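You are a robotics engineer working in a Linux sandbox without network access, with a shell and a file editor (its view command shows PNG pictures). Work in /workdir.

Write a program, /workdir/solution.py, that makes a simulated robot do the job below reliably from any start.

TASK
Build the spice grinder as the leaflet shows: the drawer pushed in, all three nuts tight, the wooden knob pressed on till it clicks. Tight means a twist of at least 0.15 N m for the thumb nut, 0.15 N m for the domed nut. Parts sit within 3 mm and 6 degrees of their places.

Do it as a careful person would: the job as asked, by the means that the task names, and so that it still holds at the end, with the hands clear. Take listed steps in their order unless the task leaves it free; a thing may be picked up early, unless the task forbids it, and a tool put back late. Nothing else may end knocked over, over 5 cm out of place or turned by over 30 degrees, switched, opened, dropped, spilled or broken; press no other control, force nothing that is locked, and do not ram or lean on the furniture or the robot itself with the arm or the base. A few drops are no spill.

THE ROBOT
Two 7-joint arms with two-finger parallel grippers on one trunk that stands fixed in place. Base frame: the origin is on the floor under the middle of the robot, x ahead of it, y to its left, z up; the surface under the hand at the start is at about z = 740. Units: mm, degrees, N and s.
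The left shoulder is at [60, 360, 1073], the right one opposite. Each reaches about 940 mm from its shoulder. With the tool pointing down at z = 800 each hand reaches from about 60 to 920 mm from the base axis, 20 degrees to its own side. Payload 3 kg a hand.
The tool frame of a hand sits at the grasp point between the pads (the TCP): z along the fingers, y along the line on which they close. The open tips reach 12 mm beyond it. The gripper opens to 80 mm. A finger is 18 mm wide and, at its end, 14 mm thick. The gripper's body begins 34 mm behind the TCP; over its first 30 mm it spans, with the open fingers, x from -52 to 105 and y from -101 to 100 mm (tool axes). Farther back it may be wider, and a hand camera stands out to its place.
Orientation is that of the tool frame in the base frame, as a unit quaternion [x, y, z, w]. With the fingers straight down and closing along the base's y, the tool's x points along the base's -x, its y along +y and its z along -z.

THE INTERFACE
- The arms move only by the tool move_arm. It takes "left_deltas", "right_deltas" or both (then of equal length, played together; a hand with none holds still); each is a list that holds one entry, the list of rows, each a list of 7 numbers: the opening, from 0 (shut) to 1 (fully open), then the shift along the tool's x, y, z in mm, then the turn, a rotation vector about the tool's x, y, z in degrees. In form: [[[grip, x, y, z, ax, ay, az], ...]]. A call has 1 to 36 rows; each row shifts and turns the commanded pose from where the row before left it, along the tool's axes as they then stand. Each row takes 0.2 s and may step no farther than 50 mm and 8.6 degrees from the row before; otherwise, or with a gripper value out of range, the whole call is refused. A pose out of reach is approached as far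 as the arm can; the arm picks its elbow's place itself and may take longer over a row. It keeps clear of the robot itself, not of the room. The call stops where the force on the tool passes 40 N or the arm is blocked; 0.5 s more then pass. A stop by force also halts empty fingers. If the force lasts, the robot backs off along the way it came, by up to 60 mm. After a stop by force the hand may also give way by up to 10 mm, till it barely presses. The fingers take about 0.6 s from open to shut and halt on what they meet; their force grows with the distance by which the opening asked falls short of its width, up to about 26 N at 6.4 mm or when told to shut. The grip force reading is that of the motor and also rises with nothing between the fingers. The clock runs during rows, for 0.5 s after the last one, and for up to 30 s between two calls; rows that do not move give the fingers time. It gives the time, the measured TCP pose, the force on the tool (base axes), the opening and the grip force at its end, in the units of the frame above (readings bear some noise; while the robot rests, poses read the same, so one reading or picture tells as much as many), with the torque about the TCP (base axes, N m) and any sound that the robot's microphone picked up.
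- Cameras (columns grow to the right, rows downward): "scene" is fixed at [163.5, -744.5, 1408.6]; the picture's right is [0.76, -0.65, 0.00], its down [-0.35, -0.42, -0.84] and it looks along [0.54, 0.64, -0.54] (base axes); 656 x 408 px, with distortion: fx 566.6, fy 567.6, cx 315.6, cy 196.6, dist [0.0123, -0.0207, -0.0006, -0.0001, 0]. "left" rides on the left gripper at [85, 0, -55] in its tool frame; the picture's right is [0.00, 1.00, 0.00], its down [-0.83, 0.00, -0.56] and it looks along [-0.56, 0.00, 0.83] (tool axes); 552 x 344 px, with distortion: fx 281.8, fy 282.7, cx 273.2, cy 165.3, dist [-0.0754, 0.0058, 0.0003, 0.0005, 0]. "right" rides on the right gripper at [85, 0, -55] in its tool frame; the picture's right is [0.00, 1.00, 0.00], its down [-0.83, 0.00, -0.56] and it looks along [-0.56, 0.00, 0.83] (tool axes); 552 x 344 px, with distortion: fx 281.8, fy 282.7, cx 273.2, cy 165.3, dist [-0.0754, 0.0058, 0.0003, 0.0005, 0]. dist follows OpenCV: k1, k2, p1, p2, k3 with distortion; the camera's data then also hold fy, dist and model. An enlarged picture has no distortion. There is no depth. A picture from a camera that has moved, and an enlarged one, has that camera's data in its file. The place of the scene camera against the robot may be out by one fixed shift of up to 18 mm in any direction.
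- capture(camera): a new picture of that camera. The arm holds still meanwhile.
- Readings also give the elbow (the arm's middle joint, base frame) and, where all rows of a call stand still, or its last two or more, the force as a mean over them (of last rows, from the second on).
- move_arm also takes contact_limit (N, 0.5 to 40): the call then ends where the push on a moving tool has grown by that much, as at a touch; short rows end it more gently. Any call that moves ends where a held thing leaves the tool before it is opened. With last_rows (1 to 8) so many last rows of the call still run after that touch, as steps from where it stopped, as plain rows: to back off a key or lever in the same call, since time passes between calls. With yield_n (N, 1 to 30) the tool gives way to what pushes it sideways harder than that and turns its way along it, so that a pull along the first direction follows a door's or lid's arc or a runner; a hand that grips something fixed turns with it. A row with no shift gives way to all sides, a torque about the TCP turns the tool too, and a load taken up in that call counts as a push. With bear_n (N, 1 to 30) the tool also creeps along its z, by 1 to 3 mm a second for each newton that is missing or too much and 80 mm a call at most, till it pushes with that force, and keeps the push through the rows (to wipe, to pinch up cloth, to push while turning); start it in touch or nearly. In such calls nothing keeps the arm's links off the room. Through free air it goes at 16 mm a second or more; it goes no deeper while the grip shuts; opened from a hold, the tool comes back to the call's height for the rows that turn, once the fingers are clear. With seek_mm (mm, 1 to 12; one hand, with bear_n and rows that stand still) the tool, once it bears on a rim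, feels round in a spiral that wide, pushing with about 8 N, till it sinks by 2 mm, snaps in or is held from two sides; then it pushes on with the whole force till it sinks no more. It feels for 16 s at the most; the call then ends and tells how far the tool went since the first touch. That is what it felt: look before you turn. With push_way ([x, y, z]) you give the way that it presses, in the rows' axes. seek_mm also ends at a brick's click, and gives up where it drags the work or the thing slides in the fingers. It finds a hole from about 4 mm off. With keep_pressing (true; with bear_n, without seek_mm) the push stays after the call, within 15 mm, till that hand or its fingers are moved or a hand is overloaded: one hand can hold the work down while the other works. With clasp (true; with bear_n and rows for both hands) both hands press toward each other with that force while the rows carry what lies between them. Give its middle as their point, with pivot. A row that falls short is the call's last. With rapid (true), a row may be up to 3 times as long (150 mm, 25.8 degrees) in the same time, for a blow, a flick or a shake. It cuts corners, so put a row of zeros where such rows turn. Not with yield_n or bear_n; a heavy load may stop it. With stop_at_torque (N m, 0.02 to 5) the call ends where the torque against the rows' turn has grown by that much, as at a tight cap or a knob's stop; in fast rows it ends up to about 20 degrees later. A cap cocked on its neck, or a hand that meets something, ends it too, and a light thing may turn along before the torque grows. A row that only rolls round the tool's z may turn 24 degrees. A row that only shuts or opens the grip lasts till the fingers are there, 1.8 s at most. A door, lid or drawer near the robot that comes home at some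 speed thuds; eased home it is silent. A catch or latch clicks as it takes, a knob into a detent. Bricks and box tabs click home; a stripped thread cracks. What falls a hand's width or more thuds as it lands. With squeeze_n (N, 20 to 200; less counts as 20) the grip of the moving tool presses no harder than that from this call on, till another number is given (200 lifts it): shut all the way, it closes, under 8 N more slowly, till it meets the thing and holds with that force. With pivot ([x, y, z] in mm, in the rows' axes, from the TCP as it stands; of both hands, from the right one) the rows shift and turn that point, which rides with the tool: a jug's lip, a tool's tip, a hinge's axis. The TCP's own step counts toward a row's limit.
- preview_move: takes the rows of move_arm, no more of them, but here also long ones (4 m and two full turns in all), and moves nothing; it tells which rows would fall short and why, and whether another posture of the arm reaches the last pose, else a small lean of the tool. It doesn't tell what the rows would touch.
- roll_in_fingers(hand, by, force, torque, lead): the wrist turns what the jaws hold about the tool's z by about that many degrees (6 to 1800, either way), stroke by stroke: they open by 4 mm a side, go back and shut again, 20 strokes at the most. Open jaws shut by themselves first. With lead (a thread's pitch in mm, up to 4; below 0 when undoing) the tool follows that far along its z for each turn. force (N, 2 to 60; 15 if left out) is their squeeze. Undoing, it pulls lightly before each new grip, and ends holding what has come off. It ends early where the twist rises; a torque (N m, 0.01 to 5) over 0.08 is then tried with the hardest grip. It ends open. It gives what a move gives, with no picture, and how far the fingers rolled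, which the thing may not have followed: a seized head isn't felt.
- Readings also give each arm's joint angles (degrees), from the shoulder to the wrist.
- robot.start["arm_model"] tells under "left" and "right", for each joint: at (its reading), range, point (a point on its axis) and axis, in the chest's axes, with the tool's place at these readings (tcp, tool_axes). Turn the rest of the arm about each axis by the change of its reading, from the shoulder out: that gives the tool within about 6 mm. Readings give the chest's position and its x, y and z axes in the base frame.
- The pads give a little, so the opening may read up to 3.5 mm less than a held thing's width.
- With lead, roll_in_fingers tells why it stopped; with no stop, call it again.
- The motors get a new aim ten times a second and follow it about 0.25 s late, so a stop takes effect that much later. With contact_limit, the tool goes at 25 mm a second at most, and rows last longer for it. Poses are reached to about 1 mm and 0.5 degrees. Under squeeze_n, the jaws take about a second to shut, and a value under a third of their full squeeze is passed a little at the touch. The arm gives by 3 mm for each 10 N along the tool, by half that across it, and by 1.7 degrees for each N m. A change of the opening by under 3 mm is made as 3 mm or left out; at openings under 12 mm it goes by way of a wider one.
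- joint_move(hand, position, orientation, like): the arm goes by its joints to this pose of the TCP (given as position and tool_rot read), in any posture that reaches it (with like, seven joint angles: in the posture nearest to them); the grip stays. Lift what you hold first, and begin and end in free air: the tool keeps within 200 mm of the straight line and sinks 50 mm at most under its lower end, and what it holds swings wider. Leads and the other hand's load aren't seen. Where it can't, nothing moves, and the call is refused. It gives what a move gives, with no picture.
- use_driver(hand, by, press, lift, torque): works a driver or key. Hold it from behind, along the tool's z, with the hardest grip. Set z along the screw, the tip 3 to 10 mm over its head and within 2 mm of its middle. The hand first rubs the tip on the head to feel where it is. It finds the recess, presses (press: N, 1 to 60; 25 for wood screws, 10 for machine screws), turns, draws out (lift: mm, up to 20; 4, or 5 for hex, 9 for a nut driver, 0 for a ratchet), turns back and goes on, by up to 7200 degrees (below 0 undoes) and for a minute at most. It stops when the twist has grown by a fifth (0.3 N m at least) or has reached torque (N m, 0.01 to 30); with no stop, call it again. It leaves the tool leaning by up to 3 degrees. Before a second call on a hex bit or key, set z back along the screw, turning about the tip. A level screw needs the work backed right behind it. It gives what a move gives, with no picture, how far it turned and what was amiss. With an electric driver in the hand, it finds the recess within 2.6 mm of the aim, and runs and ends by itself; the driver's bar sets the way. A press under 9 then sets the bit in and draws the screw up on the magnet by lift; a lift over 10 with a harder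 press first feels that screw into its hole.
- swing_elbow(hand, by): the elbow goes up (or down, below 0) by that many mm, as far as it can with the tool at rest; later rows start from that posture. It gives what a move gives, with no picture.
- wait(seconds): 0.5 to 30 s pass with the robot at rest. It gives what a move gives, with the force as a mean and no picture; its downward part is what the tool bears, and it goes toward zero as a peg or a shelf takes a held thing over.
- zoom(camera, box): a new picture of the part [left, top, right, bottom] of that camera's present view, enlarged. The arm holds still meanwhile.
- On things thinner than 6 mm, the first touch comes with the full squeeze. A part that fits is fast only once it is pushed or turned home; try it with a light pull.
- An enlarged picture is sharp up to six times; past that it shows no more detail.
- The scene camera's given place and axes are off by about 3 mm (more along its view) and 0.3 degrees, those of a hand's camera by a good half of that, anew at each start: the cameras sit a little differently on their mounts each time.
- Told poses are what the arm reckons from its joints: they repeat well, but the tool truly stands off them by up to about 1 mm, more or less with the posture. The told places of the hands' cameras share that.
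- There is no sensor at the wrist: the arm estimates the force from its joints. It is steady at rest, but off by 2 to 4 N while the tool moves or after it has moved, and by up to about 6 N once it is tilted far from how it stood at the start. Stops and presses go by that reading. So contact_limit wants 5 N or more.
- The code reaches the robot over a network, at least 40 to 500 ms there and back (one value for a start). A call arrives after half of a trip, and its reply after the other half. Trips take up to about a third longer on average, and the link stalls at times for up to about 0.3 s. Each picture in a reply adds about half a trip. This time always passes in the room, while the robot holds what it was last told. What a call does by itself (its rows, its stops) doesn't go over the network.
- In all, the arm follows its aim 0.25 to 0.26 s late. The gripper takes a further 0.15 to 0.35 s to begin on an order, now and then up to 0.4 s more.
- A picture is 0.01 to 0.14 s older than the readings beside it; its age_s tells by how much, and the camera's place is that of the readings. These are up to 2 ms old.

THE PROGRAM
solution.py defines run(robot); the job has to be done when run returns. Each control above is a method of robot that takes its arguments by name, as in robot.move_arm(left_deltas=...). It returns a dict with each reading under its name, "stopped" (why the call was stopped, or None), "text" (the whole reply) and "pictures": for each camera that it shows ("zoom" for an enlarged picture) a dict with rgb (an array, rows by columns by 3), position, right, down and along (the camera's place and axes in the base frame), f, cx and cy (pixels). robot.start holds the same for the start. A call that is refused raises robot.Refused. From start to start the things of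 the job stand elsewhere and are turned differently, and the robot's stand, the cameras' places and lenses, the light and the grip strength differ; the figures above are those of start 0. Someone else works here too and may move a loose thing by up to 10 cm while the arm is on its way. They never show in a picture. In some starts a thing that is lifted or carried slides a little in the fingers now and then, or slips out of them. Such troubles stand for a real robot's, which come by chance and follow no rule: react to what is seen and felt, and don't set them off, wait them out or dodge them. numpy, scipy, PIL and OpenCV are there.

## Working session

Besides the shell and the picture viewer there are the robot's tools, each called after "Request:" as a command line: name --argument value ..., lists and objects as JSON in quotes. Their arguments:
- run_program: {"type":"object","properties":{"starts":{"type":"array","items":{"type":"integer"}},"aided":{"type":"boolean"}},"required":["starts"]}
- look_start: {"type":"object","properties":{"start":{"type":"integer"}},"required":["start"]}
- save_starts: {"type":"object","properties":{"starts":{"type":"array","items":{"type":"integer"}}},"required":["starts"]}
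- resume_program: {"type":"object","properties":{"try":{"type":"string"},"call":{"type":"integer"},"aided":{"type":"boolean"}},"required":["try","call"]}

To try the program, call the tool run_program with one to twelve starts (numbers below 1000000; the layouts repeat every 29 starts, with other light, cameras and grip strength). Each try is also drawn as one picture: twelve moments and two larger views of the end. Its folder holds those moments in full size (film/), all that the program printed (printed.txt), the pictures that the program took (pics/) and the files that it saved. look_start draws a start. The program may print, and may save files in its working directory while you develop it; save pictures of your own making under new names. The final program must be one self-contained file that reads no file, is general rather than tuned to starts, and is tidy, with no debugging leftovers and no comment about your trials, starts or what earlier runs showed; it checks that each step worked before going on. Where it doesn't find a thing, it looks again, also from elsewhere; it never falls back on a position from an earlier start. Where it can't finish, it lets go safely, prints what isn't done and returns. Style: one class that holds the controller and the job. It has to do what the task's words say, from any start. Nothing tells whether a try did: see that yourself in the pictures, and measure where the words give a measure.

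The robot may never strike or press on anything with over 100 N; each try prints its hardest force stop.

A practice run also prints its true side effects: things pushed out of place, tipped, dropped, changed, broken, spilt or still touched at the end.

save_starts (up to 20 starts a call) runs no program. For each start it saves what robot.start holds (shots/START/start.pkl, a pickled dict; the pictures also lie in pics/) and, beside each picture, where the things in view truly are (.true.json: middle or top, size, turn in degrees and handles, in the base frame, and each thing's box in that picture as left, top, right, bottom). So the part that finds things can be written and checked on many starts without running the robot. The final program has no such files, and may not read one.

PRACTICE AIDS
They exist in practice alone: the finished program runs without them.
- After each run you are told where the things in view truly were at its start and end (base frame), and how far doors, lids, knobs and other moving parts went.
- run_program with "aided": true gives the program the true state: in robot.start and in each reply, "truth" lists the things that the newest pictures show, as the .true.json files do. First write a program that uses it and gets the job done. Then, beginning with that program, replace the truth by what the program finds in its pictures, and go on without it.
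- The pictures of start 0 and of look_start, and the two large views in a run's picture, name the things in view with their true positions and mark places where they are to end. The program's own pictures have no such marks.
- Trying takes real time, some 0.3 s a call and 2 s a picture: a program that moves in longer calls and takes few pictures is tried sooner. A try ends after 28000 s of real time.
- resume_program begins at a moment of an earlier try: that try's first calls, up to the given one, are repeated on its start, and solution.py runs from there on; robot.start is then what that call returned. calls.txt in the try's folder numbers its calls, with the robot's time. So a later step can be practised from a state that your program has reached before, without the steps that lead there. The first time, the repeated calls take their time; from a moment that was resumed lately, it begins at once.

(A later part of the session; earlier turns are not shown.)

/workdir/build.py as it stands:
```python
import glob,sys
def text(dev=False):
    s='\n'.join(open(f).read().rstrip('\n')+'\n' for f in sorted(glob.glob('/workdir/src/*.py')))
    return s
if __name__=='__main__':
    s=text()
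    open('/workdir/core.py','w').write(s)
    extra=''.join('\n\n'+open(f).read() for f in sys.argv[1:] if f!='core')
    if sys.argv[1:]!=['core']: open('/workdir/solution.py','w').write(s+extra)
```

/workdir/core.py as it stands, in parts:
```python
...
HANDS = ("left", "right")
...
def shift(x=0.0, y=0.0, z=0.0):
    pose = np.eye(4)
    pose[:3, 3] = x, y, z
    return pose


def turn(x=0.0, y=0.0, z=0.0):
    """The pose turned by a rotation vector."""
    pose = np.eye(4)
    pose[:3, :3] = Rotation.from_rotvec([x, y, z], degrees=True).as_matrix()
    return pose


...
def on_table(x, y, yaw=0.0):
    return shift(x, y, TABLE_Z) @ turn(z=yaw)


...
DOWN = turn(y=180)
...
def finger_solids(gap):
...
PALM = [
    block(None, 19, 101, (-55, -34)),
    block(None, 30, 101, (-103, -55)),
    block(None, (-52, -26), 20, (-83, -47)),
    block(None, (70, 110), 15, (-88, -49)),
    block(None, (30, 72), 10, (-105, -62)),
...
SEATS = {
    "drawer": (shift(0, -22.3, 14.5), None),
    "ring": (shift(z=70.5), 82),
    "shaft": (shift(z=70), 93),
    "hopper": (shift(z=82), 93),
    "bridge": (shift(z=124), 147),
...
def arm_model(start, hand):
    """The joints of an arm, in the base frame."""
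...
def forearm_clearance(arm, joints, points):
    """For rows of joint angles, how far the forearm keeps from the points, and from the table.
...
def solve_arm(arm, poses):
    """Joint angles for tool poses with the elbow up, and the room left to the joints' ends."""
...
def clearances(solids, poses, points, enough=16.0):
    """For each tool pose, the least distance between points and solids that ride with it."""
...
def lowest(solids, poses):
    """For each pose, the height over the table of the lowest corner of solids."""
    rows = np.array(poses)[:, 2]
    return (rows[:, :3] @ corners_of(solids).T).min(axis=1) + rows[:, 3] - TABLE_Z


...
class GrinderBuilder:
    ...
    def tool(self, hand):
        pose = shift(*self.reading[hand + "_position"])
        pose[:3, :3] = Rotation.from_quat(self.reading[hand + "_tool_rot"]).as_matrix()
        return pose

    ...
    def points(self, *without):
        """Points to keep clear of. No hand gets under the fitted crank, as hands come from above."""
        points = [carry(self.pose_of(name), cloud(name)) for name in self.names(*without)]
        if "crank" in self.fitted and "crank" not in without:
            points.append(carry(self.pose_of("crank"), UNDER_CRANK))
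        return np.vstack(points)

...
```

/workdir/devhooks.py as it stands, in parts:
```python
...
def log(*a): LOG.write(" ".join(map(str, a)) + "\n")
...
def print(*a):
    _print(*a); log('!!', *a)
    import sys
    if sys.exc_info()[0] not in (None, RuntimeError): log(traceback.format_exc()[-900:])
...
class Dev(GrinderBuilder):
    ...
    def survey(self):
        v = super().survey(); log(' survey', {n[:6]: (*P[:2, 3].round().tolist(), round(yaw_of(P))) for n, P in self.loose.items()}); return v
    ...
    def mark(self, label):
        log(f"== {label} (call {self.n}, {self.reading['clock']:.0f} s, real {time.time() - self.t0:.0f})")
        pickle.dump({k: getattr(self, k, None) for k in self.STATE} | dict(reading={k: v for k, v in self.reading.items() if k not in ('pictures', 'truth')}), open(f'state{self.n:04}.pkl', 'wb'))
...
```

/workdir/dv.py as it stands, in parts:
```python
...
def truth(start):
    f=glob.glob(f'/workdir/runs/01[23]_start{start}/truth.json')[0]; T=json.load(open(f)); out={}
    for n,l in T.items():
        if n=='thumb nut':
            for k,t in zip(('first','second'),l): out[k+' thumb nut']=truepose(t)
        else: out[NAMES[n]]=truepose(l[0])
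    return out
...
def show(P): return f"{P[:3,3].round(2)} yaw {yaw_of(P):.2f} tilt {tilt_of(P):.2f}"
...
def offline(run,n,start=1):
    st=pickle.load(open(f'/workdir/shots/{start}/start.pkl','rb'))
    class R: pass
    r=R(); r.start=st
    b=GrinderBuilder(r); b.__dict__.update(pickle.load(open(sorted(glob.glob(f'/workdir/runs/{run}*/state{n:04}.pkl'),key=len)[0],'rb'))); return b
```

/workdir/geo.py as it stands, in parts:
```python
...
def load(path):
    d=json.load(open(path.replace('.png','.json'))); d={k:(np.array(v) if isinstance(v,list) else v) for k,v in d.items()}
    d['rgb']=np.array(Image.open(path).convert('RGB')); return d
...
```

```bash
cd /workdir && export OMP_NUM_THREADS=1; sh lg.sh 072_start20 shaft | head -50; ls runs/072_start20/state*; cat src/50_arm.py
```

```text
== shaft (call 149, 243 s, real 138)
 pick shaft left at [846. 214. 815.] heading -0 lean [0. 0. 0.]
!! shaft: there is no free path for the left hand
== RECOVER (call 149, 243 s, real 138)
 #155 254s l {'by': 16.189997932659253} p[449.7, 520.2, 1160.1] F[-0.8, 0.7, 0.0] gap 80.0 
 survey {'leafle': (929.0, -320.0, -93), 'case': (641.0, 61.0, -15), 'hopper': (558.0, 402.0, 0), 'bridge': (771.0, -220.0, 88), 'rest': (744.0, -219.0, 89), 'crank': (49
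 see #175 shaft: OK q0.55 c0.68 [846.57 214.12 740.27] y-0.40 t0.33 mv [-1.1 -0. -0.27] [-0.06 -0.33 0. ] err [1.38 0.35 0.77] yaw -96.0 tilt 0
== RECOVERED (call 178, 282 s, real 160)
 pick shaft left at [846. 215. 815.] heading 60 lean [0. 0. 0.]
!! shaft: there is no free path for the left hand
== RECOVER (call 178, 282 s, real 160)
 #182 296s l {'by': 10.783168841043562} p[449.4, 518.2, 1160.1] F[-1.2, -0.9, -0.8] gap 80.0 
 survey {'leafle': (929.0, -323.0, -94), 'case': (641.0, 61.0, -15), 'hopper': (558.0, 402.0, 0), 'bridge': (771.0, -220.0, 88), 'rest': (743.0, -219.0, 89), 'crank': (49
 see #202 shaft: OK q0.52 c0.68 [846.47 214.39 739.95] y-0.16 t0.25 mv [-0.16 0.06 0.05] [-0.08 -0.24 0. ] err [1.31 0.54 0.45] yaw -96.0 tilt 0
== RECOVERED (call 205, 326 s, real 182)
 pick shaft left at [846. 214. 815.] heading -60 lean [0. 0. 0.]
!! shaft: there is no free path for the left hand
== RECOVER (call 205, 326 s, real 183)
 #209 339s l {'by': 10.562486806383504} p[450.0, 519.6, 1160.8] F[-1.2, -0.6, -0.6] gap 80.0 
 survey {'leafle': (928.0, -323.0, -94), 'case': (641.0, 61.0, -15), 'hopper': (558.0, 402.0, 0), 'bridge': (771.0, -220.0, 88), 'rest': (743.0, -219.0, 89), 'crank': (49
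 see #229 shaft: OK q0.53 c0.67 [847.3 213.73 740.35] y-0.28 t0.40 mv [-1.86 1.31 -0.35] [-0.17 -0.35 -0. ] err [ 2. -0.07 0.85] yaw -96.0 tilt 0
== RECOVERED (call 233, 370 s, real 206)
 pick shaft left at [845. 215. 815.] heading -120 lean [0. 0. 0.]
!! shaft: there is no free path for the left hand
== RECOVER (call 233, 370 s, real 207)
 survey {'leafle': (928.0, -322.0, -94), 'case': (641.0, 61.0, -15), 'hopper': (558.0, 402.0, 0), 'bridge': (771.0, -219.0, 88), 'rest': (744.0, -219.0, 88), 'crank': (49
 see #256 shaft: OK q0.51 c0.68 [846.77 214.47 740.13] y-0.27 t0.39 mv [-1.3 0.11 -0.12] [-0.16 -0.36 0. ] err [1.48 0.67 0.62] yaw -96.0 tilt 0
== RECOVERED (call 259, 414 s, real 228)
 pick shaft left at [846. 216. 815.] heading 150 lean [-0. 0. -0.]
!! shaft: there is no free path for the left hand
== RECOVER (call 259, 414 s, real 228)
 #263 427s l {'by': 18.31724545010752} p[451.1, 519.8, 1160.3] F[-0.1, -0.2, -1.1] gap 80.0 
 survey {'leafle': (929.0, -322.0, -93), 'case': (641.0, 62.0, -15), 'hopper': (558.0, 402.0, 0), 'bridge': (771.0, -220.0, 88), 'rest': (744.0, -219.0, 88), 'crank': (49
 see #283 shaft: OK q0.55 c0.68 [846.68 213.7 740.28] y-0.12 t0.21 mv [-1.62 0.28 -0.28] [-0.11 -0.18 0. ] err [ 1.51 -0.21 0.78] yaw -96.0 tilt 0
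== RECOVERED (call 286, 457 s, real 250)
 pick shaft left at [846. 215. 815.] heading -165 lean [-0. -0. -0.]
!! shaft: there is no free path for the left hand
== RECOVER (call 286, 457 s, real 250)
 #290 470s l {'by': 13.627659814780145} p[448.6, 519.4, 1160.5] F[-1.2, 1.1, -0.9] gap 80.0 
 survey {'leafle': (928.0, -319.0, -93), 'case': (641.0, 62.0, -15), 'hopper': (557.0, 403.0, 0), 'bridge': (771.0, -220.0, 88), 'rest': (743.0, -218.0, 89), 'crank': (49
 see #310 shaft: OK q0.52 c0.65 [846.95 214.19 740.24] y-1.38 t0.31 mv [-1.48 -0.04 -0.25] [-0.11 -0.29 0. ] err [1.73 0.37 0.74] yaw -96.0 tilt 0
== RECOVERED (call 313, 500 s, real 275)
 pick shaft left at [846. 215. 815.] heading 89 lean [-0. -0. -0.]
!! shaft: there is no free path for the left hand
== RECOVER (call 313, 500 s, real 275)
 #317 516s l {'by': 10.356639896503339} p[449.0, 519.7, 1160.8] F[-1.5, -0.3, -0.3] gap 80.0 
 survey {'leafle': (929.0, -319.0, -93), 'case': (641.0, 62.0, -15), 'hopper': (558.0, 402.0, 0), 'bridge': (771.0, -220.0, 88), 'rest': (744.0, -218.0, 89), 'crank': (49
 see #337 shaft: OK q0.50 c0.65 [846.14 213.9 740.29] y-0.11 t0.19 mv [-0.92 0.2 -0.28] [-0.06 -0.17 0. ] err [1.01 0.01 0.79] yaw -96.0 tilt 0
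== RECOVERED (call 340, 547 s, real 298)
 pick shaft left at [846. 215. 815.] heading -30 lean [0. 0. 0.]
runs/072_start20/state0000.pkl
runs/072_start20/state0013.pkl
runs/072_start20/state0050.pkl
runs/072_start20/state0106.pkl
runs/072_start20/state0118.pkl
runs/072_start20/state0149.pkl
runs/072_start20/state0178.pkl
runs/072_start20/state0205.pkl
runs/072_start20/state0233.pkl
runs/072_start20/state0259.pkl
runs/072_start20/state0286.pkl
runs/072_start20/state0313.pkl
runs/072_start20/state0340.pkl

# ---------------------------------------------------------------- reach and paths

# The arm avoids swinging its elbow, which is the third joint's work.
EASE = np.array([1, 1, 0.25, 1, 1, 1, 1])


def arm_model(start, hand):
    """The joints of an arm, in the base frame."""
    told, chest = start["arm_model"][hand], shift(*start["chest position"])
    chest[:3, :3] = np.transpose(start["chest axes"])
    tool = shift(*told["tcp"])
    tool[:3, :3] = np.transpose(told["tool_axes"])
    return dict(at=np.array(told["at"], float), range=np.array(told["range"], float),
                point=carry(chest, told["point"]), axis=np.array(told["axis"]) @ chest[:3, :3].T,
                tool=chest @ tool)


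def arm_posture(arm, joints):
    """Tool rotations and positions, and the joints' points and axes, for rows of angles."""
    rotation, offset = np.tile(np.eye(3), (len(joints), 1, 1)), np.zeros((len(joints), 3))
    points, axes = [], []
    for point, axis, change in zip(arm["point"], arm["axis"], (joints - arm["at"]).T):
        points.append(rotation @ point + offset)
        axes.append(rotation @ axis)
        rotation = rotation @ Rotation.from_rotvec(np.outer(change, axis), degrees=True).as_matrix()
        offset = points[-1] - rotation @ point
    position = rotation @ arm["tool"][:3, 3] + offset
    return rotation @ arm["tool"][:3, :3], position, np.array(points), np.array(axes)


def forearm_clearance(arm, joints, points):
    """For rows of joint angles, how far the forearm keeps from the points, and from the table.

    It is broad across the wrist's hinge, which may stand any way while the wrist is stretched.
    """
    _, _, places, axes = arm_posture(arm, joints)
    elbow, wrist = places[3], places[4]
    across = np.where(np.abs(joints[:, 5:6]) < 15, np.cross(axes[4], axes[5]), 0)
    balls = np.array([wrist + share * (elbow - wrist) + 65 * side for share in (0, 0.15, 0.3, 0.5, 0.7)
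                      for side in (0, axes[5], -axes[5], across, -across)])
    gaps = cKDTree(points[points[:, 2] > TABLE_Z + 30]).query(balls, distance_upper_bound=110)[0]
    return np.minimum(gaps.min(axis=0), 110) - 62, balls[..., 2].min(axis=0) - TABLE_Z - 62


def solve_arm(arm, poses):
    """Joint angles for tool poses with the elbow up, and the room left to the joints' ends."""
    poses = np.array(poses)
    joints, busy = np.tile(arm["at"], (len(poses), 1)), np.arange(len(poses))
    low, high = arm["range"].T.copy()
    low[3], low[4], high[4] = 36.0, -135.0, 135.0
    for count in range(30):
        rotation, position, points, axes = arm_posture(arm, joints[busy])
        jacobian = np.dstack([np.cross(axes, position - points) / 300, axes]).transpose(1, 2, 0)
        twist = Rotation.from_matrix(poses[busy, :3, :3] @ rotation.transpose(0, 2, 1)).as_rotvec()
        if count < 2:
            joints[:, 6] += np.degrees(np.sum(twist * jacobian[:, 3:, 6], axis=1))
            continue
        error = np.hstack([(poses[busy, :3, 3] - position) / 300, twist])
        off = norm(error, axis=1) > 0.004
        busy, error, jacobian = busy[off], error[off], jacobian[off] * EASE
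        if not len(busy):
            break
        normal = jacobian.transpose(0, 2, 1) @ jacobian + 0.003 * np.eye(7)
        step = np.degrees(np.linalg.solve(normal, jacobian.transpose(0, 2, 1) @ error[..., None]))
        joints[busy] += EASE * step[..., 0] / np.maximum(1, np.abs(step).max(axis=1) / 20)
        joints[:, :6] = np.clip(joints[:, :6], low[:6], high[:6])
    middle = (low[6] + high[6]) / 2
    joints[:, 6] = middle + wrap(joints[:, 6] - middle)
    room = np.minimum(joints - low, high - joints).min(axis=1)
    room[busy] = -1.0
    return joints, room


def wrist_sense(arm):
    """Whether the last joint's reading rises (1) or falls (-1) as the tool turns about its z."""
    return np.sign(arm["axis"][6] @ arm["tool"][:3, 2])


def heading_of(pose):
    return yaw_of(pose @ DOWN)


def heading_and_lean(pose):
    heading = heading_of(pose)
    return heading, rotation_of(inv(turn(z=heading) @ DOWN) @ pose)


def between(start, end, step=45.0, long_way=False, via=()):
    """Poses from after start to end: straight on, turning about the vertical and leaning."""
    (heading, lean), (last_heading, last_lean) = heading_and_lean(start), heading_and_lean(end)
    swing = wrap(last_heading - heading)
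    swing -= 360 * np.sign(swing) * long_way
    corners = np.array([start[:3, 3], *via, end[:3, 3]])
    gone = np.r_[0, np.cumsum(norm(np.diff(corners, axis=0), axis=1) + 1e-6)]
    count = int(max(gone[-1] / step, (abs(swing) + norm(last_lean - lean)) / 8)) + 1
    shares = np.arange(1, count + 1) / count
    poses = np.tile(np.eye(4), (count, 1, 1))
    poses[:, :3, 3] = np.transpose([np.interp(shares * gone[-1], gone, axis) for axis in corners.T])
    poses[:, :3, :3] = (Rotation.from_rotvec(np.outer(heading + shares * swing, UP), degrees=True)
                        * Rotation.from_matrix(DOWN[:3, :3])
                        * Rotation.from_rotvec(lean + np.outer(shares, last_lean - lean), degrees=True)
                        ).as_matrix()
    return list(poses)


def at_height(pose, height):
    return raised(pose, height - pose[2, 3])


def map_cells(points):
    cells = np.rint((points[..., :2] - GRID[0, 0]) / CELL).astype(int)
    return tuple(np.moveaxis(np.clip(cells, 0, np.array(GRID.shape[:2]) - 1), -1, 0))


def height_map(points, margin):
    """For each grid cell, the height that clears the table and all points by a margin."""
    heights = np.full(GRID.shape[:2], TABLE_Z + 5, np.float32)
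    np.maximum.at(heights, map_cells(points), points[:, 2])
    size = 2 * round((margin + 5) / CELL) + 1
    return cv2.dilate(heights, cv2.getStructuringElement(cv2.MORPH_ELLIPSE, (size, size))) + margin


def clear_heights(heights, shape, poses):
    """For each tool pose, the height at which the points of a shape pass over a map."""
    poses = np.array(poses)
    points = shape @ poses[:, :3, :3].transpose(0, 2, 1) + poses[:, None, :3, 3] * (1, 1, 0)
    return (heights[map_cells(points)] - points[..., 2]).max(axis=1)


def table_path(start, end, step, angle):
    """Poses on the table from after start to end."""
    way, swing = end[:2, 3] - start[:2, 3], wrap(yaw_of(end) - yaw_of(start))
    count = int(max(norm(way) / step, abs(swing) / angle)) + 1
    return [shift(*f * way) @ levelled(start) @ turn(z=f * swing) for f in np.arange(1, count + 1) / count]


def swept(solids, distance):
    """The room that a hand's solids take up as it comes in along the tool."""
    return [dict(solid, low=solid["low"] - distance * UP) for solid in solids]


def within(points, corners, margin):
    """The points that lie in the box round some corners."""
    for axis, low, high in zip((2, 1, 0), corners.min(axis=0)[::-1], corners.max(axis=0)[::-1]):
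        points = points[(points[:, axis] > low - margin) & (points[:, axis] < high + margin)]
    return points


def clearances(solids, poses, points, enough=16.0):
    """For each tool pose, the least distance between points and solids that ride with it."""
    corners, frames = corners_of(solids), [inv(solid["frame"]) for solid in solids]
    boxes = [carry(pose, corners) for pose in poses]
    points, least = within(points, np.vstack(boxes), enough), np.full(len(poses), enough)
    for k, (pose, box) in enumerate(zip(poses, boxes)):
        near = within(carry(inv(pose), within(points, box, enough)), corners, enough)
        for solid, frame in zip(solids, frames) if len(near) else ():
            least[k] = min(least[k], distance_to(solid, carry(frame, near)).min())
    return least


def lowest(solids, poses):
    """For each pose, the height over the table of the lowest corner of solids."""
    rows = np.array(poses)[:, 2]
    return (rows[:, :3] @ corners_of(solids).T).min(axis=1) + rows[:, 3] - TABLE_Z
```

```bash
cd /workdir && export OMP_NUM_THREADS=1; ls shots | head -50 | tr '\n' ' '; cat dry.py; cat > t62.py <<'E'
from dv import *
b=offline('072_start20',149,1)
b.reading.update(pickle.load(open('runs/072_start20/state0149.pkl','rb'))['reading'])
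print(b.tool('left')[:3,3], b.tool('right')[:3,3])
for z in (815,860,900,940,975,1020):
    for x in (820,846,870):
        P=shift(x,214,z)@DOWN
        j,r=solve_arm(b.arms['left'],[P]); print(z,x,j.round(),r.round(1))
E
python t62.py
```

```text
0 1 10 11 12 13 14 15 16 17 18 19 2 3 4 5 6 7 8 9 # dry run of the planning on true layouts, with a perfect kinematic robot
from dv import *
import traceback
class R:
    class Refused(Exception): pass
class Dry(GrinderBuilder):
    def __init__(s,start,T):
        r=R(); r.start=pickle.load(open(f'/workdir/shots/{start%20}/start.pkl','rb')); super().__init__(r); s.T=T; s.notes=[]; s.want=None; s.calls=0
        s.reading['text']='click'
    clicked=property(lambda s:True,lambda s,v:None)
    def call(s,control,**kw):
        s.calls+=1
        if control=='move_arm':
            for h in HANDS:
                if h+'_deltas' in kw:
                    P=s.tool(h)
                    assert 1<=len(kw[h+'_deltas'][0])<=36
                    for g,*d in kw[h+'_deltas'][0]:
                        assert norm(d[:3])<=50 and (norm(d[3:])<=8.6 or norm(d[3:5])<1e-6 and abs(d[5])<24) and 0<=g<=1,(g,d)
                        P=P@shift(*d[:3])@turn(*d[3:])
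                    s.reading[h+'_position']=P[:3,3]; s.reading[h+'_tool_rot']=Rotation.from_matrix(P[:3,:3]).as_quat()
                    s.reading[h+'_finger_gap']=g*80 or (s.want if s.want and h==s.hand else 15)
            return dict(stopped=None,text='click')
        return {'stopped':None if kw['by']==1800 and 0 else 'twist','fingers rolled':10,'text':''}
    def look(s,*a): return None
    def measure(s,name,*a,**k):
        if name in s.fitted and name=="bridge": return s.loose["case"]@SEATS[name][0]
        if name in s.fitted and name=='drawer' and s.fitted[name][1,3]>-35: return s.loose['case']@SEATS[name][0]
        return s.pose_of(name)
    def check_neighbours(s,*a): pass
    def find_crank(s,*a):
        if 'knob' in s.fitted: s.fitted['knob']=s.seats('knob')[0]
        return True
    def inspect(s,*a): return True
    def drift(s,*a): return np.zeros(3),np.zeros(7)
    def unwind(s,*a): pass
    def survey(s): s.loose.update({} if s.loose else s.T)
    def pick(s,name,hand,way):
        s.want,s.hand=way['width'],hand; h,lean=heading_and_lean(s.loose[name]@way['taken'])
        s.notes.append(f"{name.replace('thumb ','')}:{hand[0]}"+(f"{lean[:2].round().astype(int).tolist()}" if norm(lean)>2 and name!='hopper' else '')); super().pick(name,hand,way)
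    def put_down(s,goal): s.notes[-1]+=f">{goal[:2,3].round().astype(int).tolist()}"+(f"@{yaw_of(goal):.0f}" if not is_round(s.load['name']) else f"t{tilt_of(goal):.0f}"*bool(is_tipped(goal))); super().put_down(goal)
    def slide_case(s,goal): s.notes[-1]+=f">{goal[:2,3].round().astype(int).tolist()}@{yaw_of(goal):.0f}"; super().slide_case(goal)
    def push_case(s,hand,push,goal):
        s.notes.append(f"PUSH:{hand[0]}{round(tilt_of(push))}>{goal[:2,3].round().astype(int).tolist()}"); super().push_case(hand,push,goal)
    def move(s,hand,pose,**k):
        if s.load and s.load['name']=='knob' and k.get('contact_limit')==6 and pose[2,3]>900: super().move(hand,raised(pose,8),**k); return False
        return super().move(hand,pose,**k)
    def drag(s,name,hand,touch,way):
        s.notes.append(f"DRAG:{hand[0]}{round(180-tilt_of(touch))}>{way[:2].round().astype(int).tolist()}"); super().drag(name,hand,touch,way)
    def wring(s,*a): return True
    def tighten_domed_nut(s): s.want=None; super().tighten_domed_nut()
def dry(st,T):
    b=Dry(st,T); t=time.time(); res='OK'
    for label,step in b.steps():
        try: step()
        except RuntimeError as e: res=f'FAIL {label}: {e}'; break
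    print(st,res,f'{time.time()-t:.0f}s',b.calls,' '.join(n for n in b.notes if '>' in n or VERB),flush=True); return b
VERB=bool(os.environ.get('VERB'))
if __name__=='__main__':
    for st in map(int,sys.argv[1:]): dry(st,truth(st))
[641.9  61.8 880.2] [ 450.6 -519.8 1159.9]
815 820 [[ 9. 61.  4. 61. -4. 58. 13.]] [25.3]
815 846 [[ 9. 71.  4. 43. -4. 66. 12.]] [7.]
815 870 [[10. 85.  4. 36. -4. 79. 11.]] [-1.]
860 820 [[ 8. 57.  4. 62. -4. 61. 12.]] [26.1]
860 846 [[ 9. 66.  4. 44. -4. 69. 12.]] [8.4]
860 870 [[10. 82.  4. 36. -4. 82. 11.]] [-1.]
900 820 [[ 8. 54.  4. 62. -4. 65. 12.]] [25.6]
900 846 [[ 9. 64.  4. 43. -4. 73. 12.]] [7.4]
900 870 [[10. 79.  4. 36. -4. 85. 11.]] [-1.]
940 820 [[ 9. 51.  4. 60. -3. 69. 12.]] [23.9]
940 846 [[ 9. 62.  4. 40. -4. 78. 12.]] [4.]
940 870 [[10. 76.  4. 36. -4. 89. 11.]] [-1.]
975 820 [[ 9. 50.  4. 57. -3. 73. 12.]] [21.2]
975 846 [[ 9. 63.  4. 36. -4. 84. 11.]] [-1.]
975 870 [[10. 74.  4. 36. -4. 93. 11.]] [-1.]
1020 820 [[ 9. 49.  4. 52. -3. 79. 12.]] [15.8]
1020 846 [[ 9. 63.  4. 36. -3. 91. 11.]] [-1.]
1020 870 [[10. 72.  4. 36. -4. 99. 10.]] [-1.]
```

```bash
cd /workdir && tail -3 runs/071_start21/calls.txt; tail -3 runs/071_start23/calls.txt; grep -n "zoom\|capture" runs/071_start21/calls.txt | awk '{printf "%s %s %s; ", $1,$2,$4}' | cut -d: -f2- | tr ';' '\n' | sed -n '120,175p' | tr '\n' ';'; cat dry2.py dry3.py
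```

```text
600 1319.8 s move_arm
601 1321.3 s move_arm
602 1322.4 s swing_elbow
672 1245.0 s move_arm
673 1247.4 s move_arm
674 1249.8 s move_arm
 496:496 1005.1 capture; 506:506 1052.7 capture; 507:507 1052.8 capture; 509:509 1055.4 capture; 510:510 1055.5 capture; 512:512 1057.9 capture; 513:513 1058.0 capture; 515:515 1060.0 capture; 516:516 1060.1 capture; 526:526 1109.4 capture; 527:527 1109.5 capture; 529:529 1112.1 capture; 530:530 1112.2 capture; 532:532 1114.6 capture; 533:533 1114.7 capture; 535:535 1117.3 capture; 536:536 1117.4 capture; 546:546 1163.5 capture; 547:547 1163.6 capture; 549:549 1166.2 capture; 550:550 1166.3 capture; 552:552 1168.7 capture; 553:553 1168.8 capture; 555:555 1170.6 capture; 556:556 1170.7 capture; 566:566 1219.1 capture; 567:567 1219.2 capture; 569:569 1221.8 capture; 570:570 1221.8 capture; 572:572 1224.3 capture; 573:573 1224.4 capture; 575:575 1226.4 capture; 576:576 1226.5 capture; 586:586 1275.0 capture; 587:587 1275.1 capture; 589:589 1277.1 capture; 590:590 1277.2 capture; 592:592 1279.3 capture; 593:593 1279.4 capture; 595:595 1281.4 capture; 596:596 1281.5 capture; ;from dry import *
import copy
def trial(st,seed):
    rng=np.random.default_rng(seed*100+st); b=Dry(st,truth(st)); tot=bad=0
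    for label,step in b.steps():
        if label in SEATS:
            for kind in ('moved','dropped'):
                c=copy.copy(b); c.__dict__={k:(copy.deepcopy(v) if k!='robot' else v) for k,v in b.__dict__.items()}; c.notes=[]
                P=c.loose[label]; pts=c.points(label)
                for _ in range(200):
                    a=rng.uniform(0,360)
                    if kind=='moved': Q=shift(*carry(turn(z=a),(rng.uniform(60,100),0,0)))@P; Q=grounded(label,raised(Q,-10)) if label=='bridge' else Q
                    else:
                        f=rng.uniform(0,1)**2; mid=c.loose['case'][:2,3]*(1-f)+P[:2,3]*f+rng.normal(0,50,2)
                        tl=rng.choice(list(TILTS[label])[:3]) if is_round(label) else 0
                        Q=on_table(*mid,a)@(resting(label,tl) if is_round(label) else np.eye(4))
                    own=carry(Q,cloud(label))
                    if 370<own[:,0].min() and own[:,0].max()<930 and np.abs(own[:,1]).max()<560 and cKDTree(pts[pts[:,2]<TABLE_Z+100,:2]).query(own[:,:2])[0].min()>5: break
                else: continue
                c.loose[label]=Q; t=time.time(); tot+=1
                try: c.make_ready(label); res='ok'
                except RuntimeError as e: res='FAIL '+str(e); bad+=1; pickle.dump((st,label,Q,dict(b.loose),dict(b.fitted)),open(f'/tmp/fail_{st}_{seed}_{label[:6].strip()}_{kind}.pkl','wb'))
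                if res!='ok' or any('PUSH' in n or 'case' in n for n in c.notes):
                    print(' ',st,label,kind,Q[:2,3].round(),f"t{tilt_of(Q):.0f} case",b.loose['case'][:2,3].round(),round(yaw_of(b.loose['case'])),res,f'{time.time()-t:.0f}s',*[n for n in c.notes if 'PUSH' in n or 'case' in n],flush=True)
        step()
    print(st,'bad',bad,'of',tot,flush=True)
for st in sys.argv[2:]: trial(int(st),int(sys.argv[1]))
# parts that have rolled against the case (or the rest / leaflet foot)
from dry import *
import copy
def trial(st,seed):
    rng=np.random.default_rng(seed*100+st); b=Dry(st,truth(st)); tot=bad=0
    names=list(rng.choice(['ring','shaft','first thumb nut','second thumb nut','bushing','collar','domed nut','knob'],4,replace=False))
    for label,step in b.steps():
        if label in names:
            c=copy.copy(b); c.__dict__={k:(copy.deepcopy(v) if k!='robot' else v) for k,v in b.__dict__.items()}; c.notes=[]
            pts=c.points(label); tree=cKDTree(pts); case=c.loose['case']
            for _ in range(200):
                a=rng.uniform(0,360); tl=rng.choice(list(TILTS[label])[:3]); Q0=on_table(0,0,rng.uniform(0,360))@resting(label,tl)
                u=carry(turn(z=a),(1,0,0)); off=np.r_[rng.uniform(-50,50,2),0]; Q=None
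                for r in range(200,0,-1):
                    R_=shift(*(case[:3,3]*(1,1,0)+off+r*u))@Q0
                    if tree.query(carry(R_,cloud(label)))[0].min()<2.5: break
                    Q=R_
                if Q is not None and cKDTree(carry(case,cloud('case'))).query(carry(Q,cloud(label)))[0].min()<25: break
            c.loose[label]=Q; t=time.time(); tot+=1
            try: c.make_ready(label); res='ok'
            except RuntimeError as e: res='FAIL '+str(e); bad+=1; pickle.dump((st,label,Q,dict(b.loose),dict(b.fitted)),open(f'/tmp/fail_{st}_{seed}_{label[:6].strip()}.pkl','wb'))
            print(' ',st,label,carry(inv(case),Q[:3,3])[:2].round(),f"t{tilt_of(Q):.0f} case",case[:2,3].round(),round(yaw_of(case)),res[:4],f'{time.time()-t:.0f}s',*[n for n in c.notes if 'PUSH' in n or 'DRAG' in n],flush=True)
        step()
for st in sys.argv[2:]: trial(int(st),int(sys.argv[1]))
```

View /workdir/runs/071_start21/film.png

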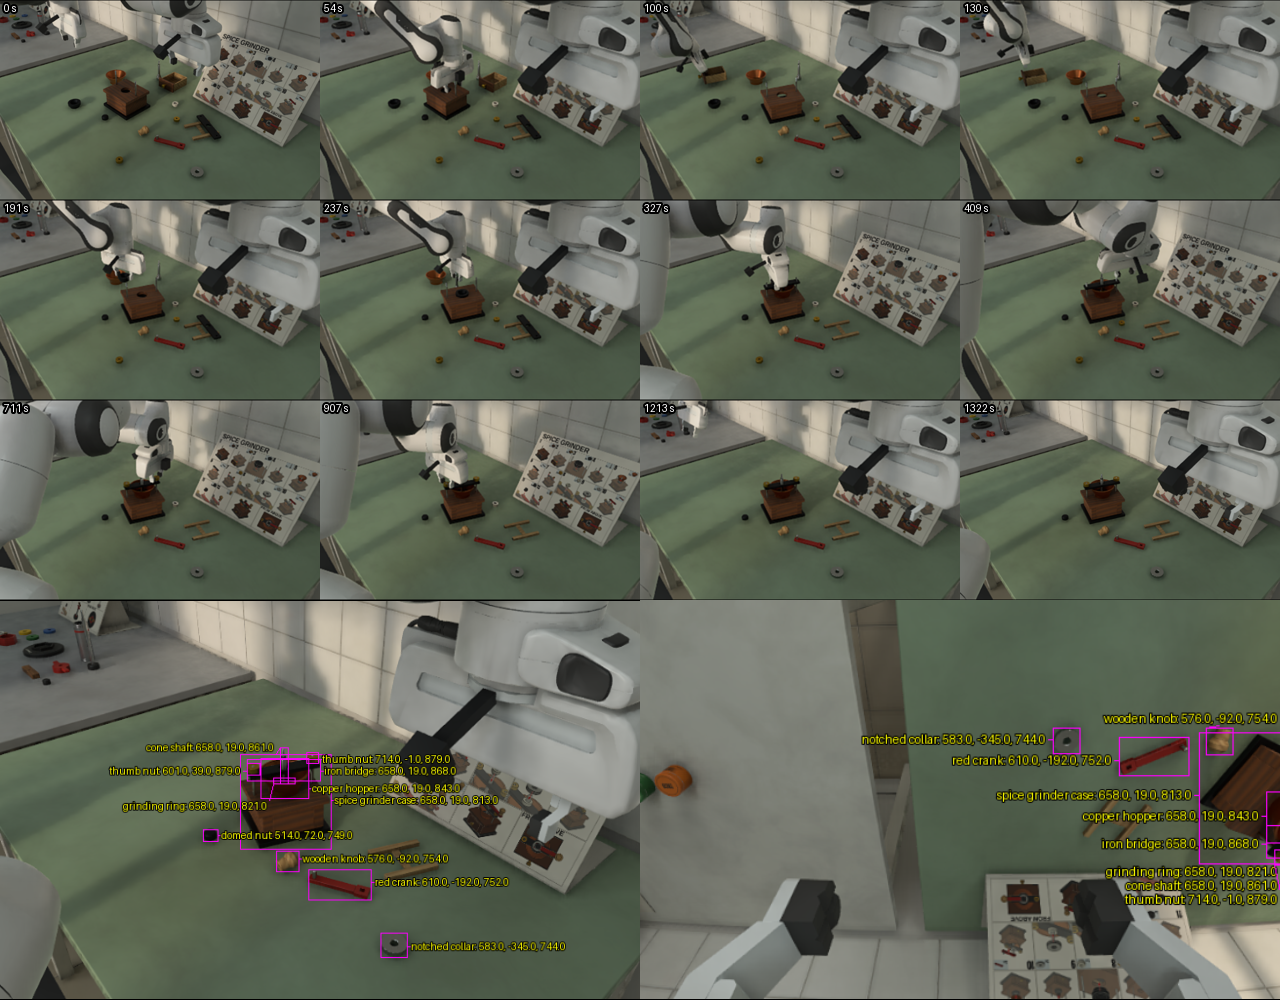

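```bash
cd /workdir && cat > t63.py <<'E'
import json,glob,sys,numpy as np
run,a,b=sys.argv[1],int(sys.argv[2]),int(sys.argv[3])
calls={int(l.split()[0]):l.split() for l in open(f'runs/{run}/calls.txt')}
for f in sorted(glob.glob(f'runs/{run}/pics/*.json')):
    n=int(f.split('/')[-1][:3])
    if a<=n<=b:
        d=json.load(open(f)); print(f.split('/')[-1][:-5],np.round(d['position']).tolist(),np.round(d['along'],2).tolist(), {k:v for k,v in d.items() if k in('age_s',)})
E
ls runs/071_start21/pics/*.png | wc -l; ls runs/071_start21/pics/*.png | sed 's/.*\///' | tr '\n' ' ' | cut -c1-3000; cat runs/071_start21/pics/000_left.json
```

```text
163
000_left.png 000_right.png 000_scene.png 003_left.png 004_right.png 007_left.png 008_right.png 010_left.png 011_right.png 013_left.png 014_right.png 021_left.png 023_zoom.png 033_left.png 037_left.png 039_zoom.png 053_zoom.png 073_left.png 077_left.png 080_zoom.png 090_zoom.png 098_left.png 099_zoom.png 107_left.png 108_zoom.png 111_left.png 113_zoom.png 128_left.png 129_zoom.png 132_left.png 133_zoom.png 142_left.png 143_zoom.png 146_left.png 149_zoom.png 157_zoom.png 167_left.png 169_zoom.png 179_left.png 180_zoom.png 183_left.png 184_zoom.png 190_left.png 191_zoom.png 194_left.png 196_zoom.png 206_left.png 207_zoom.png 212_left.png 213_zoom.png 220_left.png 221_zoom.png 229_right.png 231_zoom.png 241_right.png 242_zoom.png 248_right.png 249_zoom.png 258_right.png 259_zoom.png 261_right.png 263_zoom.png 281_left.png 282_right.png 285_left.png 286_right.png 288_left.png 289_right.png 291_left.png 292_right.png 299_zoom.png 302_zoom.png 306_zoom.png 309_zoom.png 312_right.png 314_zoom.png 324_zoom.png 335_right.png 337_zoom.png 349_right.png 350_zoom.png 355_right.png 356_zoom.png 362_right.png 363_zoom.png 365_right.png 366_zoom.png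 377_right.png 378_zoom.png 381_right.png 383_zoom.png 393_right.png 394_zoom.png 398_right.png 399_zoom.png 405_right.png 406_zoom.png 408_right.png 409_zoom.png 434_right.png 435_zoom.png 438_right.png 439_zoom.png 487_right.png 488_zoom.png 491_right.png 493_zoom.png 510_left.png 511_right.png 513_left.png 514_right.png 516_left.png 517_right.png 519_left.png 520_right.png 531_left.png 532_right.png 534_left.png 535_right.png 537_left.png 538_right.png 540_left.png 541_right.png 552_left.png 553_right.png 555_left.png 556_right.png 558_left.png 559_right.png 561_left.png 562_right.png 573_left.png 574_right.png 576_left.png 577_right.png 579_left.png 580_right.png 582_left.png 583_right.png 594_left.png 595_right.png 597_left.png 598_right.png 600_left.png 601_right.png 603_left.png 604_right.png 615_left.png 616_right.png 618_left.png 619_right.png 621_left.png 622_right.png 624_left.png 625_right.png 635_left.png 636_right.png 638_left.png 639_right.png 642_left.png 643_right.png 645_left.png 646_right.png 
{"position": [401.2, 211.2, 1086.1], "right": [0.0036, 1.0, 0.0015], "down": [0.8266, -0.0037, 0.5628], "along": [0.5628, -0.0009, -0.8266], "f": 281.8, "cx": 273.2, "cy": 165.3, "fy": 282.7, "dist": [-0.0754, 0.0058, 0.0003, 0.0005, 0], "model": "radial", "age_s": 0.021}
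```

```bash
cd /workdir && cat >> devhooks.py <<'E'
def constructed(robot, upto, case):
    b = Dev(robot); b.arms = {h: arm_model(dict(pickle.load(open('/workdir/shots/1/start.pkl', 'rb')), **{k: robot.start[k] for k in ('chest position', 'chest axes', 'arm_model') if k in robot.start}), h) for h in HANDS} if 0 else b.arms
    b.loose['case'] = on_table(*case)
    for n in SEATS:
        if n == upto: break
        b.fitted[n] = SEATS[n][0]
    return b
E
cat > e1.py <<'E'
def run(robot):
    b=constructed(robot,'bushing',(658,19,161)); b.mark('A')
    try: b.survey()
    except Exception: log(traceback.format_exc())
    b.mark('B'); log(b.truth.get('bushing'))
E
python build.py devhooks.py e1.py
```

```text
(no output)
```

Request:
resume_program --try "071_start21" --call 602 --aided true

```text
start 21: the program ran to its end; ended at 1410 s after 47 calls; force stops 0; side effects: none; picture: runs/073_start21/film.png
truly, at the start (base frame, mm): spice grinder case middle [630.0, 88.0, 813.0], turned 95.0 degrees; grinder drawer middle [891.0, 90.0, 762.0], turned -86.0 degrees; grinding ring middle [465.0, 231.0, 751.0], turned 42.0 degrees; cone shaft middle [885.0, 177.0, 791.0], turned -80.0 degrees; copper hopper middle [714.0, 291.0, 761.0], turned 11.0 degrees; iron bridge middle [775.0, -227.0, 754.0], turned -112.0 degrees; white bushing middle [788.0, -39.0, 747.0], turned 72.0 degrees; notched collar middle [583.0, -345.0, 744.0], turned 113.0 degrees; red crank middle [610.0, -192.0, 752.0], turned 118.0 degrees; thumb nut middle [428.0, -151.0, 747.0], turned 104.0 degrees; thumb nut middle [719.0, -117.0, 747.0], turned 114.0 degrees; domed nut middle [514.0, 72.0, 749.0], turned 49.0 degrees; wooden knob middle [576.0, -92.0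, 754.0], turned 172.0 degrees; grinder parts rest middle [749.0, -217.0, 745.0], turned -112.0 degrees; leaflet middle [991.0, -248.0, 873.0], turned -90.0 degrees
truly, at the end (base frame, mm): spice grinder case middle [658.0, 19.0, 813.0], turned 161.0 degrees; grinder drawer middle [665.0, 40.0, 776.0], turned 161.0 degrees; grinding ring middle [658.0, 19.0, 821.0], turned 68.0 degrees; cone shaft middle [658.0, 19.0, 861.0], turned -84.0 degrees; copper hopper middle [658.0, 19.0, 843.0], turned 6.0 degrees; iron bridge middle [658.0, 19.0, 868.0], turned 160.0 degrees; notched collar middle [583.0, -345.0, 744.0], turned 113.0 degrees; red crank middle [610.0, -192.0, 752.0], turned 118.0 degrees; thumb nut middle [714.0, -1.0, 879.0], turned -25.0 degrees; thumb nut middle [601.0, 39.0, 879.0], turned 117.0 degrees; domed nut middle [514.0, 72.0, 749.0], turned 49.0 degrees; wooden knob middle [576.0, -92.0, 754.0], turned 172.0 degrees; grinder parts rest middle [749.0, -217.0, 745.0], turned -112.0 degrees
```

```bash
cd /workdir && cat runs/073_start21/log.txt | cut -c1-400; ls runs/073_start21/*.pkl | tr '\n' ' '
```

```text
== A (call 0, 1322 s, real 492)
  see #21 crank: OK q0.67 c0.73 [ 629.53 -231.03  739.72] y117.71 t0.98 moved(tool) [1.12 0.24 0.28] [ 0.86  0.47 -0.  ] true-err [-0.72 -0.07  0.56] yaw 118.0 tilt 0
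  see #28 knob: OK q0.71 c0.82 [557.42 -89.92 750.96] y-8.42 t81.06 moved(tool) [ 0.36 -0.54 -0.05] [0.74 0.61 0.43] true-err [-0.51 -0.65 -0.16] yaw 172.0 tilt 80
  see #34 collar: OK q0.46 c0.62 [ 583.05 -344.44  741.53] y0.40 t2.38 moved(tool) [ 0.98 -0.24 -0.43] [ 0.81 -0.64  0.14] true-err [-0.13  0.49  2.02] yaw 113.0 tilt 0
  see #44 domed nut: OK q0.75 c0.58 [515.6   71.85 737.73] y0.01 t0.19 moved(tool) [-0.68  0.01  2.27] [0.08 0.17 0.  ] true-err [ 1.62 -0.17 -1.87] yaw 49.0 tilt 0
 survey {'case': (658.0, 19.0, 161), 'leafle': (992.0, -247.0, -90), 'rest': (749.0, -218.0, 68), 'crank': (630.0, -232.0, 118), 'knob': (558.0, -90.0, -8), 'collar': (584.0, -345.0, 1), 'bushin': (979.0, 0.0, -26), 'domed ': (515.0, 72.0, 0)}
== B (call 47, 1410 s, real 552)
[{'name': 'white bushing', 'centre': [986.0, -2.0, 751.0], 'size': [26.0, 26.0, 15.0], 'yaw': 71.0, 'tilt': 54, 'foot_top_z': [734.0, 768.0]}]
runs/073_start21/state0000.pkl runs/073_start21/state0047.pkl runs/073_start21/v0005.pkl runs/073_start21/v0006.pkl runs/073_start21/v0008.pkl runs/073_start21/v0009.pkl runs/073_start21/v0011.pkl runs/073_start21/v0012.pkl runs/073_start21/v0014.pkl runs/073_start21/v0015.pkl runs/073_start21/v0021.pkl runs/073_start21/v0025.pkl runs/073_start21/v0028.pkl runs/073_start21/v0031.pkl runs/073_start21/v0034.pkl runs/073_start21/v0038.pkl runs/073_start21/v0044.pkl runs/073_start21/v0047.pkl 
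```

```bash
cd /workdir && export OMP_NUM_THREADS=1; cat > t64.py <<'E'
from dv import *
b=offline('073_start21',47,1)
P=b.loose['bushing']; print(show(P))
pts=b.points('bushing')
for hand,s in (('left',1),('right',-1)):
    for lean in (40,50,55,60,65,70,75):
        for flip in (0,180):
            T=shift(984,-1,752)@turn(z=-21*s)@turn(y=-lean)@turn(z=flip)@DOWN
            j,r=solve_arm(b.arms[hand],[T,T@shift(z=-45)]); f=forearm_clearance(b.arms[hand],j,pts)
            print(hand,lean,flip,j[0].round(),r.round(),'fore',np.round(f).tolist(),'palm',lowest(PALM,[T]).round(),clearances(PALM,[T],pts).round(),'tips',lowest(finger_solids(40),[T]).round(1),clearances(finger_solids(40),[T],pts).round())
E
python t64.py
```

```text
[979.26   0.47 747.41] yaw -26.10 tilt 55.95
left 40 0 [22. 99.  5. 36. -5. 43. -1.] [-1. -1.] fore [[-22.0, -21.0], [-74.0, -73.0]] palm [-21.] [-10.] tips [-3.] [16.]
left 40 180 [  22.   99.    5.   36.   -5.   43. -181.] [-1. -1.] fore [[-22.0, -21.0], [-74.0, -73.0]] palm [15.] [-10.] tips [-3.] [16.]
left 50 0 [22. 99.  5. 36. -4. 32. -1.] [-1. -1.] fore [[-22.0, -20.0], [-74.0, -73.0]] palm [-41.] [-10.] tips [-2.6] [16.]
left 50 180 [  22.   99.    5.   36.   -4.   32. -181.] [-1. -1.] fore [[-22.0, -20.0], [-74.0, -73.0]] palm [2.] [-10.] tips [-2.6] [16.]
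left 55 0 [22. 99.  5. 36. -4. 28. -2.] [-1. -1.] fore [[-22.0, -20.0], [-75.0, -73.0]] palm [-50.] [-10.] tips [-2.3] [16.]
left 55 180 [  22.   99.    5.   36.   -4.   28. -182.] [-1. -1.] fore [[-22.0, -19.0], [-75.0, -73.0]] palm [-4.] [-10.] tips [-2.3] [16.]
left 60 0 [23. 99.  4. 36. -3. 24. -2.] [-1. -1.] fore [[-22.0, -57.0], [-75.0, -119.0]] palm [-59.] [-10.] tips [-1.8] [16.]
left 60 180 [  22.   99.    4.   36.   -3.   24. -182.] [-1. -1.] fore [[-22.0, -56.0], [-75.0, -119.0]] palm [-10.] [-10.] tips [-1.8] [16.]
left 65 0 [23. 99.  3. 36. -2. 20. -2.] [-1. -1.] fore [[-22.0, -48.0], [-75.0, -119.0]] palm [-67.] [-10.] tips [-1.2] [16.]
left 65 180 [  22.   99.    3.   36.   -2.   20. -182.] [-1. -1.] fore [[-21.0, -48.0], [-75.0, -119.0]] palm [-15.] [-10.] tips [-1.2] [16.]
left 70 0 [22. 99.  2. 36. -1. 17. -1.] [-1. -1.] fore [[-20.0, -40.0], [-74.0, -119.0]] palm [-75.] [-11.] tips [-0.6] [16.]
left 70 180 [  22.   99.    2.   36.   -1.   17. -181.] [-1. -1.] fore [[-20.0, -44.0], [-74.0, -119.0]] palm [-21.] [-11.] tips [-0.6] [16.]
left 75 0 [22. 99.  1. 36. -1. 14.  0.] [-1. -1.] fore [[-55.0, -33.0], [-119.0, -119.0]] palm [-82.] [-15.] tips [0.2] [16.]
left 75 180 [  22.   99.    2.   36.   -1.   14. -182.] [-1. -1.] fore [[-57.0, -52.0], [-119.0, -119.0]] palm [-26.] [-15.] tips [0.2] [16.]
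right 40 0 [21. 99.  4. 36. -3. 43. -1.] [-1. -1.] fore [[-38.0, -56.0], [-74.0, 20.0]] palm [-21.] [-22.] tips [-3.] [16.]
right 40 180 [  21.   99.    4.   36.   -3.   43. -181.] [-1. -1.] fore [[-38.0, -56.0], [-74.0, 20.0]] palm [15.] [-22.] tips [-3.] [16.]
right 50 0 [22. 99.  3. 36. -3. 32. -1.] [-1. -1.] fore [[-37.0, -45.0], [-74.0, -73.0]] palm [-41.] [-24.] tips [-2.6] [16.]
right 50 180 [  22.   99.    3.   36.   -3.   32. -181.] [-1. -1.] fore [[-38.0, -45.0], [-74.0, -73.0]] palm [2.] [-24.] tips [-2.6] [16.]
right 55 0 [22. 99.  3. 36. -2. 28. -1.] [-1. -1.] fore [[-37.0, -46.0], [-74.0, -73.0]] palm [-50.] [-24.] tips [-2.3] [16.]
right 55 180 [  22.   99.    3.   36.   -2.   28. -181.] [-1. -1.] fore [[-37.0, -46.0], [-74.0, -73.0]] palm [-4.] [-24.] tips [-2.3] [16.]
right 60 0 [22. 99.  3. 36. -2. 24. -1.] [-1. -1.] fore [[-37.0, -47.0], [-75.0, -119.0]] palm [-59.] [-23.] tips [-1.8] [16.]
right 60 180 [  22.   99.    3.   36.   -2.   24. -181.] [-1. -1.] fore [[-38.0, -48.0], [-74.0, -119.0]] palm [-10.] [-23.] tips [-1.8] [16.]
right 65 0 [22. 99.  3. 36. -1. 20. -2.] [-1. -1.] fore [[-36.0, -48.0], [-75.0, -119.0]] palm [-67.] [-24.] tips [-1.2] [16.]
right 65 180 [  22.   99.    2.   36.   -1.   20. -181.] [-1. -1.] fore [[-39.0, -49.0], [-74.0, -119.0]] palm [-15.] [-24.] tips [-1.2] [16.]
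right 70 0 [22. 99.  3. 36. -1. 16. -2.] [-1. -1.] fore [[-34.0, -48.0], [-75.0, -119.0]] palm [-75.] [-24.] tips [-0.6] [16.]
right 70 180 [  22.   99.    2.   36.   -1.   17. -182.] [-1. -1.] fore [[-39.0, -48.0], [-75.0, -119.0]] palm [-21.] [-24.] tips [-0.6] [16.]
right 75 0 [23. 99.  3. 36. -0. 13. -4.] [-1. -1.] fore [[-35.0, -37.0], [-119.0, -119.0]] palm [-82.] [-23.] tips [0.2] [16.]
right 75 180 [  23.   99.    3.   36.   -0.   13. -183.] [-1. -1.] fore [[-34.0, -41.0], [-119.0, -118.0]] palm [-26.] [-23.] tips [0.2] [16.]
```

```bash
cd /workdir && cat au.py; cat > t65.py <<'E'
import glob,re,collections,os
runs=[r for r in sorted(glob.glob('runs/0[4-7]*')) if os.path.exists(r+'/log.txt') and int(r[5:8])>=46]
n=0; C=collections.Counter(); bad=[]
for r in runs:
    L=open(r+'/log.txt').read()
    if not L.startswith('== find'): continue
    n+=1
    for m in re.findall(r'!! .*?: the (.*?) slipped',L): C[m]+=1
    done='== end' in L
    if not done:
        last=re.findall(r'!! (.*)',L); bad.append((r[5:],last[:1],last[-1:],len(last)))
print(n,C,sum(C.values()))
for b in bad: print(b)
E
python t65.py
```

```text
import sys,glob,re,json
for d in sorted(glob.glob(f'/workdir/runs/{sys.argv[1]}*'),key=lambda s:int(s.split('start')[1])):
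    L=open(d+'/log.txt').read(); a=[l for l in L.split('\n') if l.startswith('AUDIT')]
    out=[]
    if a:
        for it in a[-1][6:].split('; '):
            m=re.match(r'(\w+) +\[(.*)\] t(\d+)(?: y(-?\d+))?',it); e=eval('['+m[2]+']'); n=(e[0]**2+e[1]**2+e[2]**2)**.5
            if n>2.4 or int(m[3])>1 or (m[4] and abs(int(m[4]))>1): out.append(it)
    ends=re.findall(r'== (end)? ?.*?\(call (\d+), (\d+) s, real (\d+)',L)[-1]
    print(d.split('/')[-1],ends,'|',' / '.join(l[3:70] for l in L.split('\n') if l.startswith('!!')),'|',*out,'| leant',L.count('leant on'),'ARM',L.count('ARM real'),'push',L.count('\n push '),'drag',L.count('\n drag '))
75 Counter({'drawer': 8, 'ring': 6, 'first thumb nut': 6, 'second thumb nut': 5, 'bushing': 4, 'crank': 3, 'knob': 3, 'domed nut': 2, 'hopper': 1, 'shaft': 1, 'bridge': 1, 'collar': 1}) 41
('046_start34', ['second thumb nut: the case is not where it was'], ['second thumb nut: not found: second thumb nut'], 8)
('060_start69', ['case: the first thumb nut slipped out of the fingers'], ['knob: the knob is out of reach'], 10)
('060_start70', ['collar: the collar is not where it was'], ['collar: the collar is out of reach'], 8)
('060_start73', ['bridge: the bushing has been moved'], ['bridge: the bridge cannot be taken'], 8)
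('066_start88', ['bushing: the left hand was stopped on its way'], ['bushing: the left hand was stopped on its way'], 8)
('068_start101', ['first thumb nut: the first thumb nut slipped out of the fingers'], ['first thumb nut: the first thumb nut is out of reach'], 8)
('068_start93', ['find: not found: drawer'], ['find: not found: drawer'], 8)
('072_start20', ['shaft: there is no free path for the left hand'], ['shaft: there is no free path for the left hand'], 8)
```

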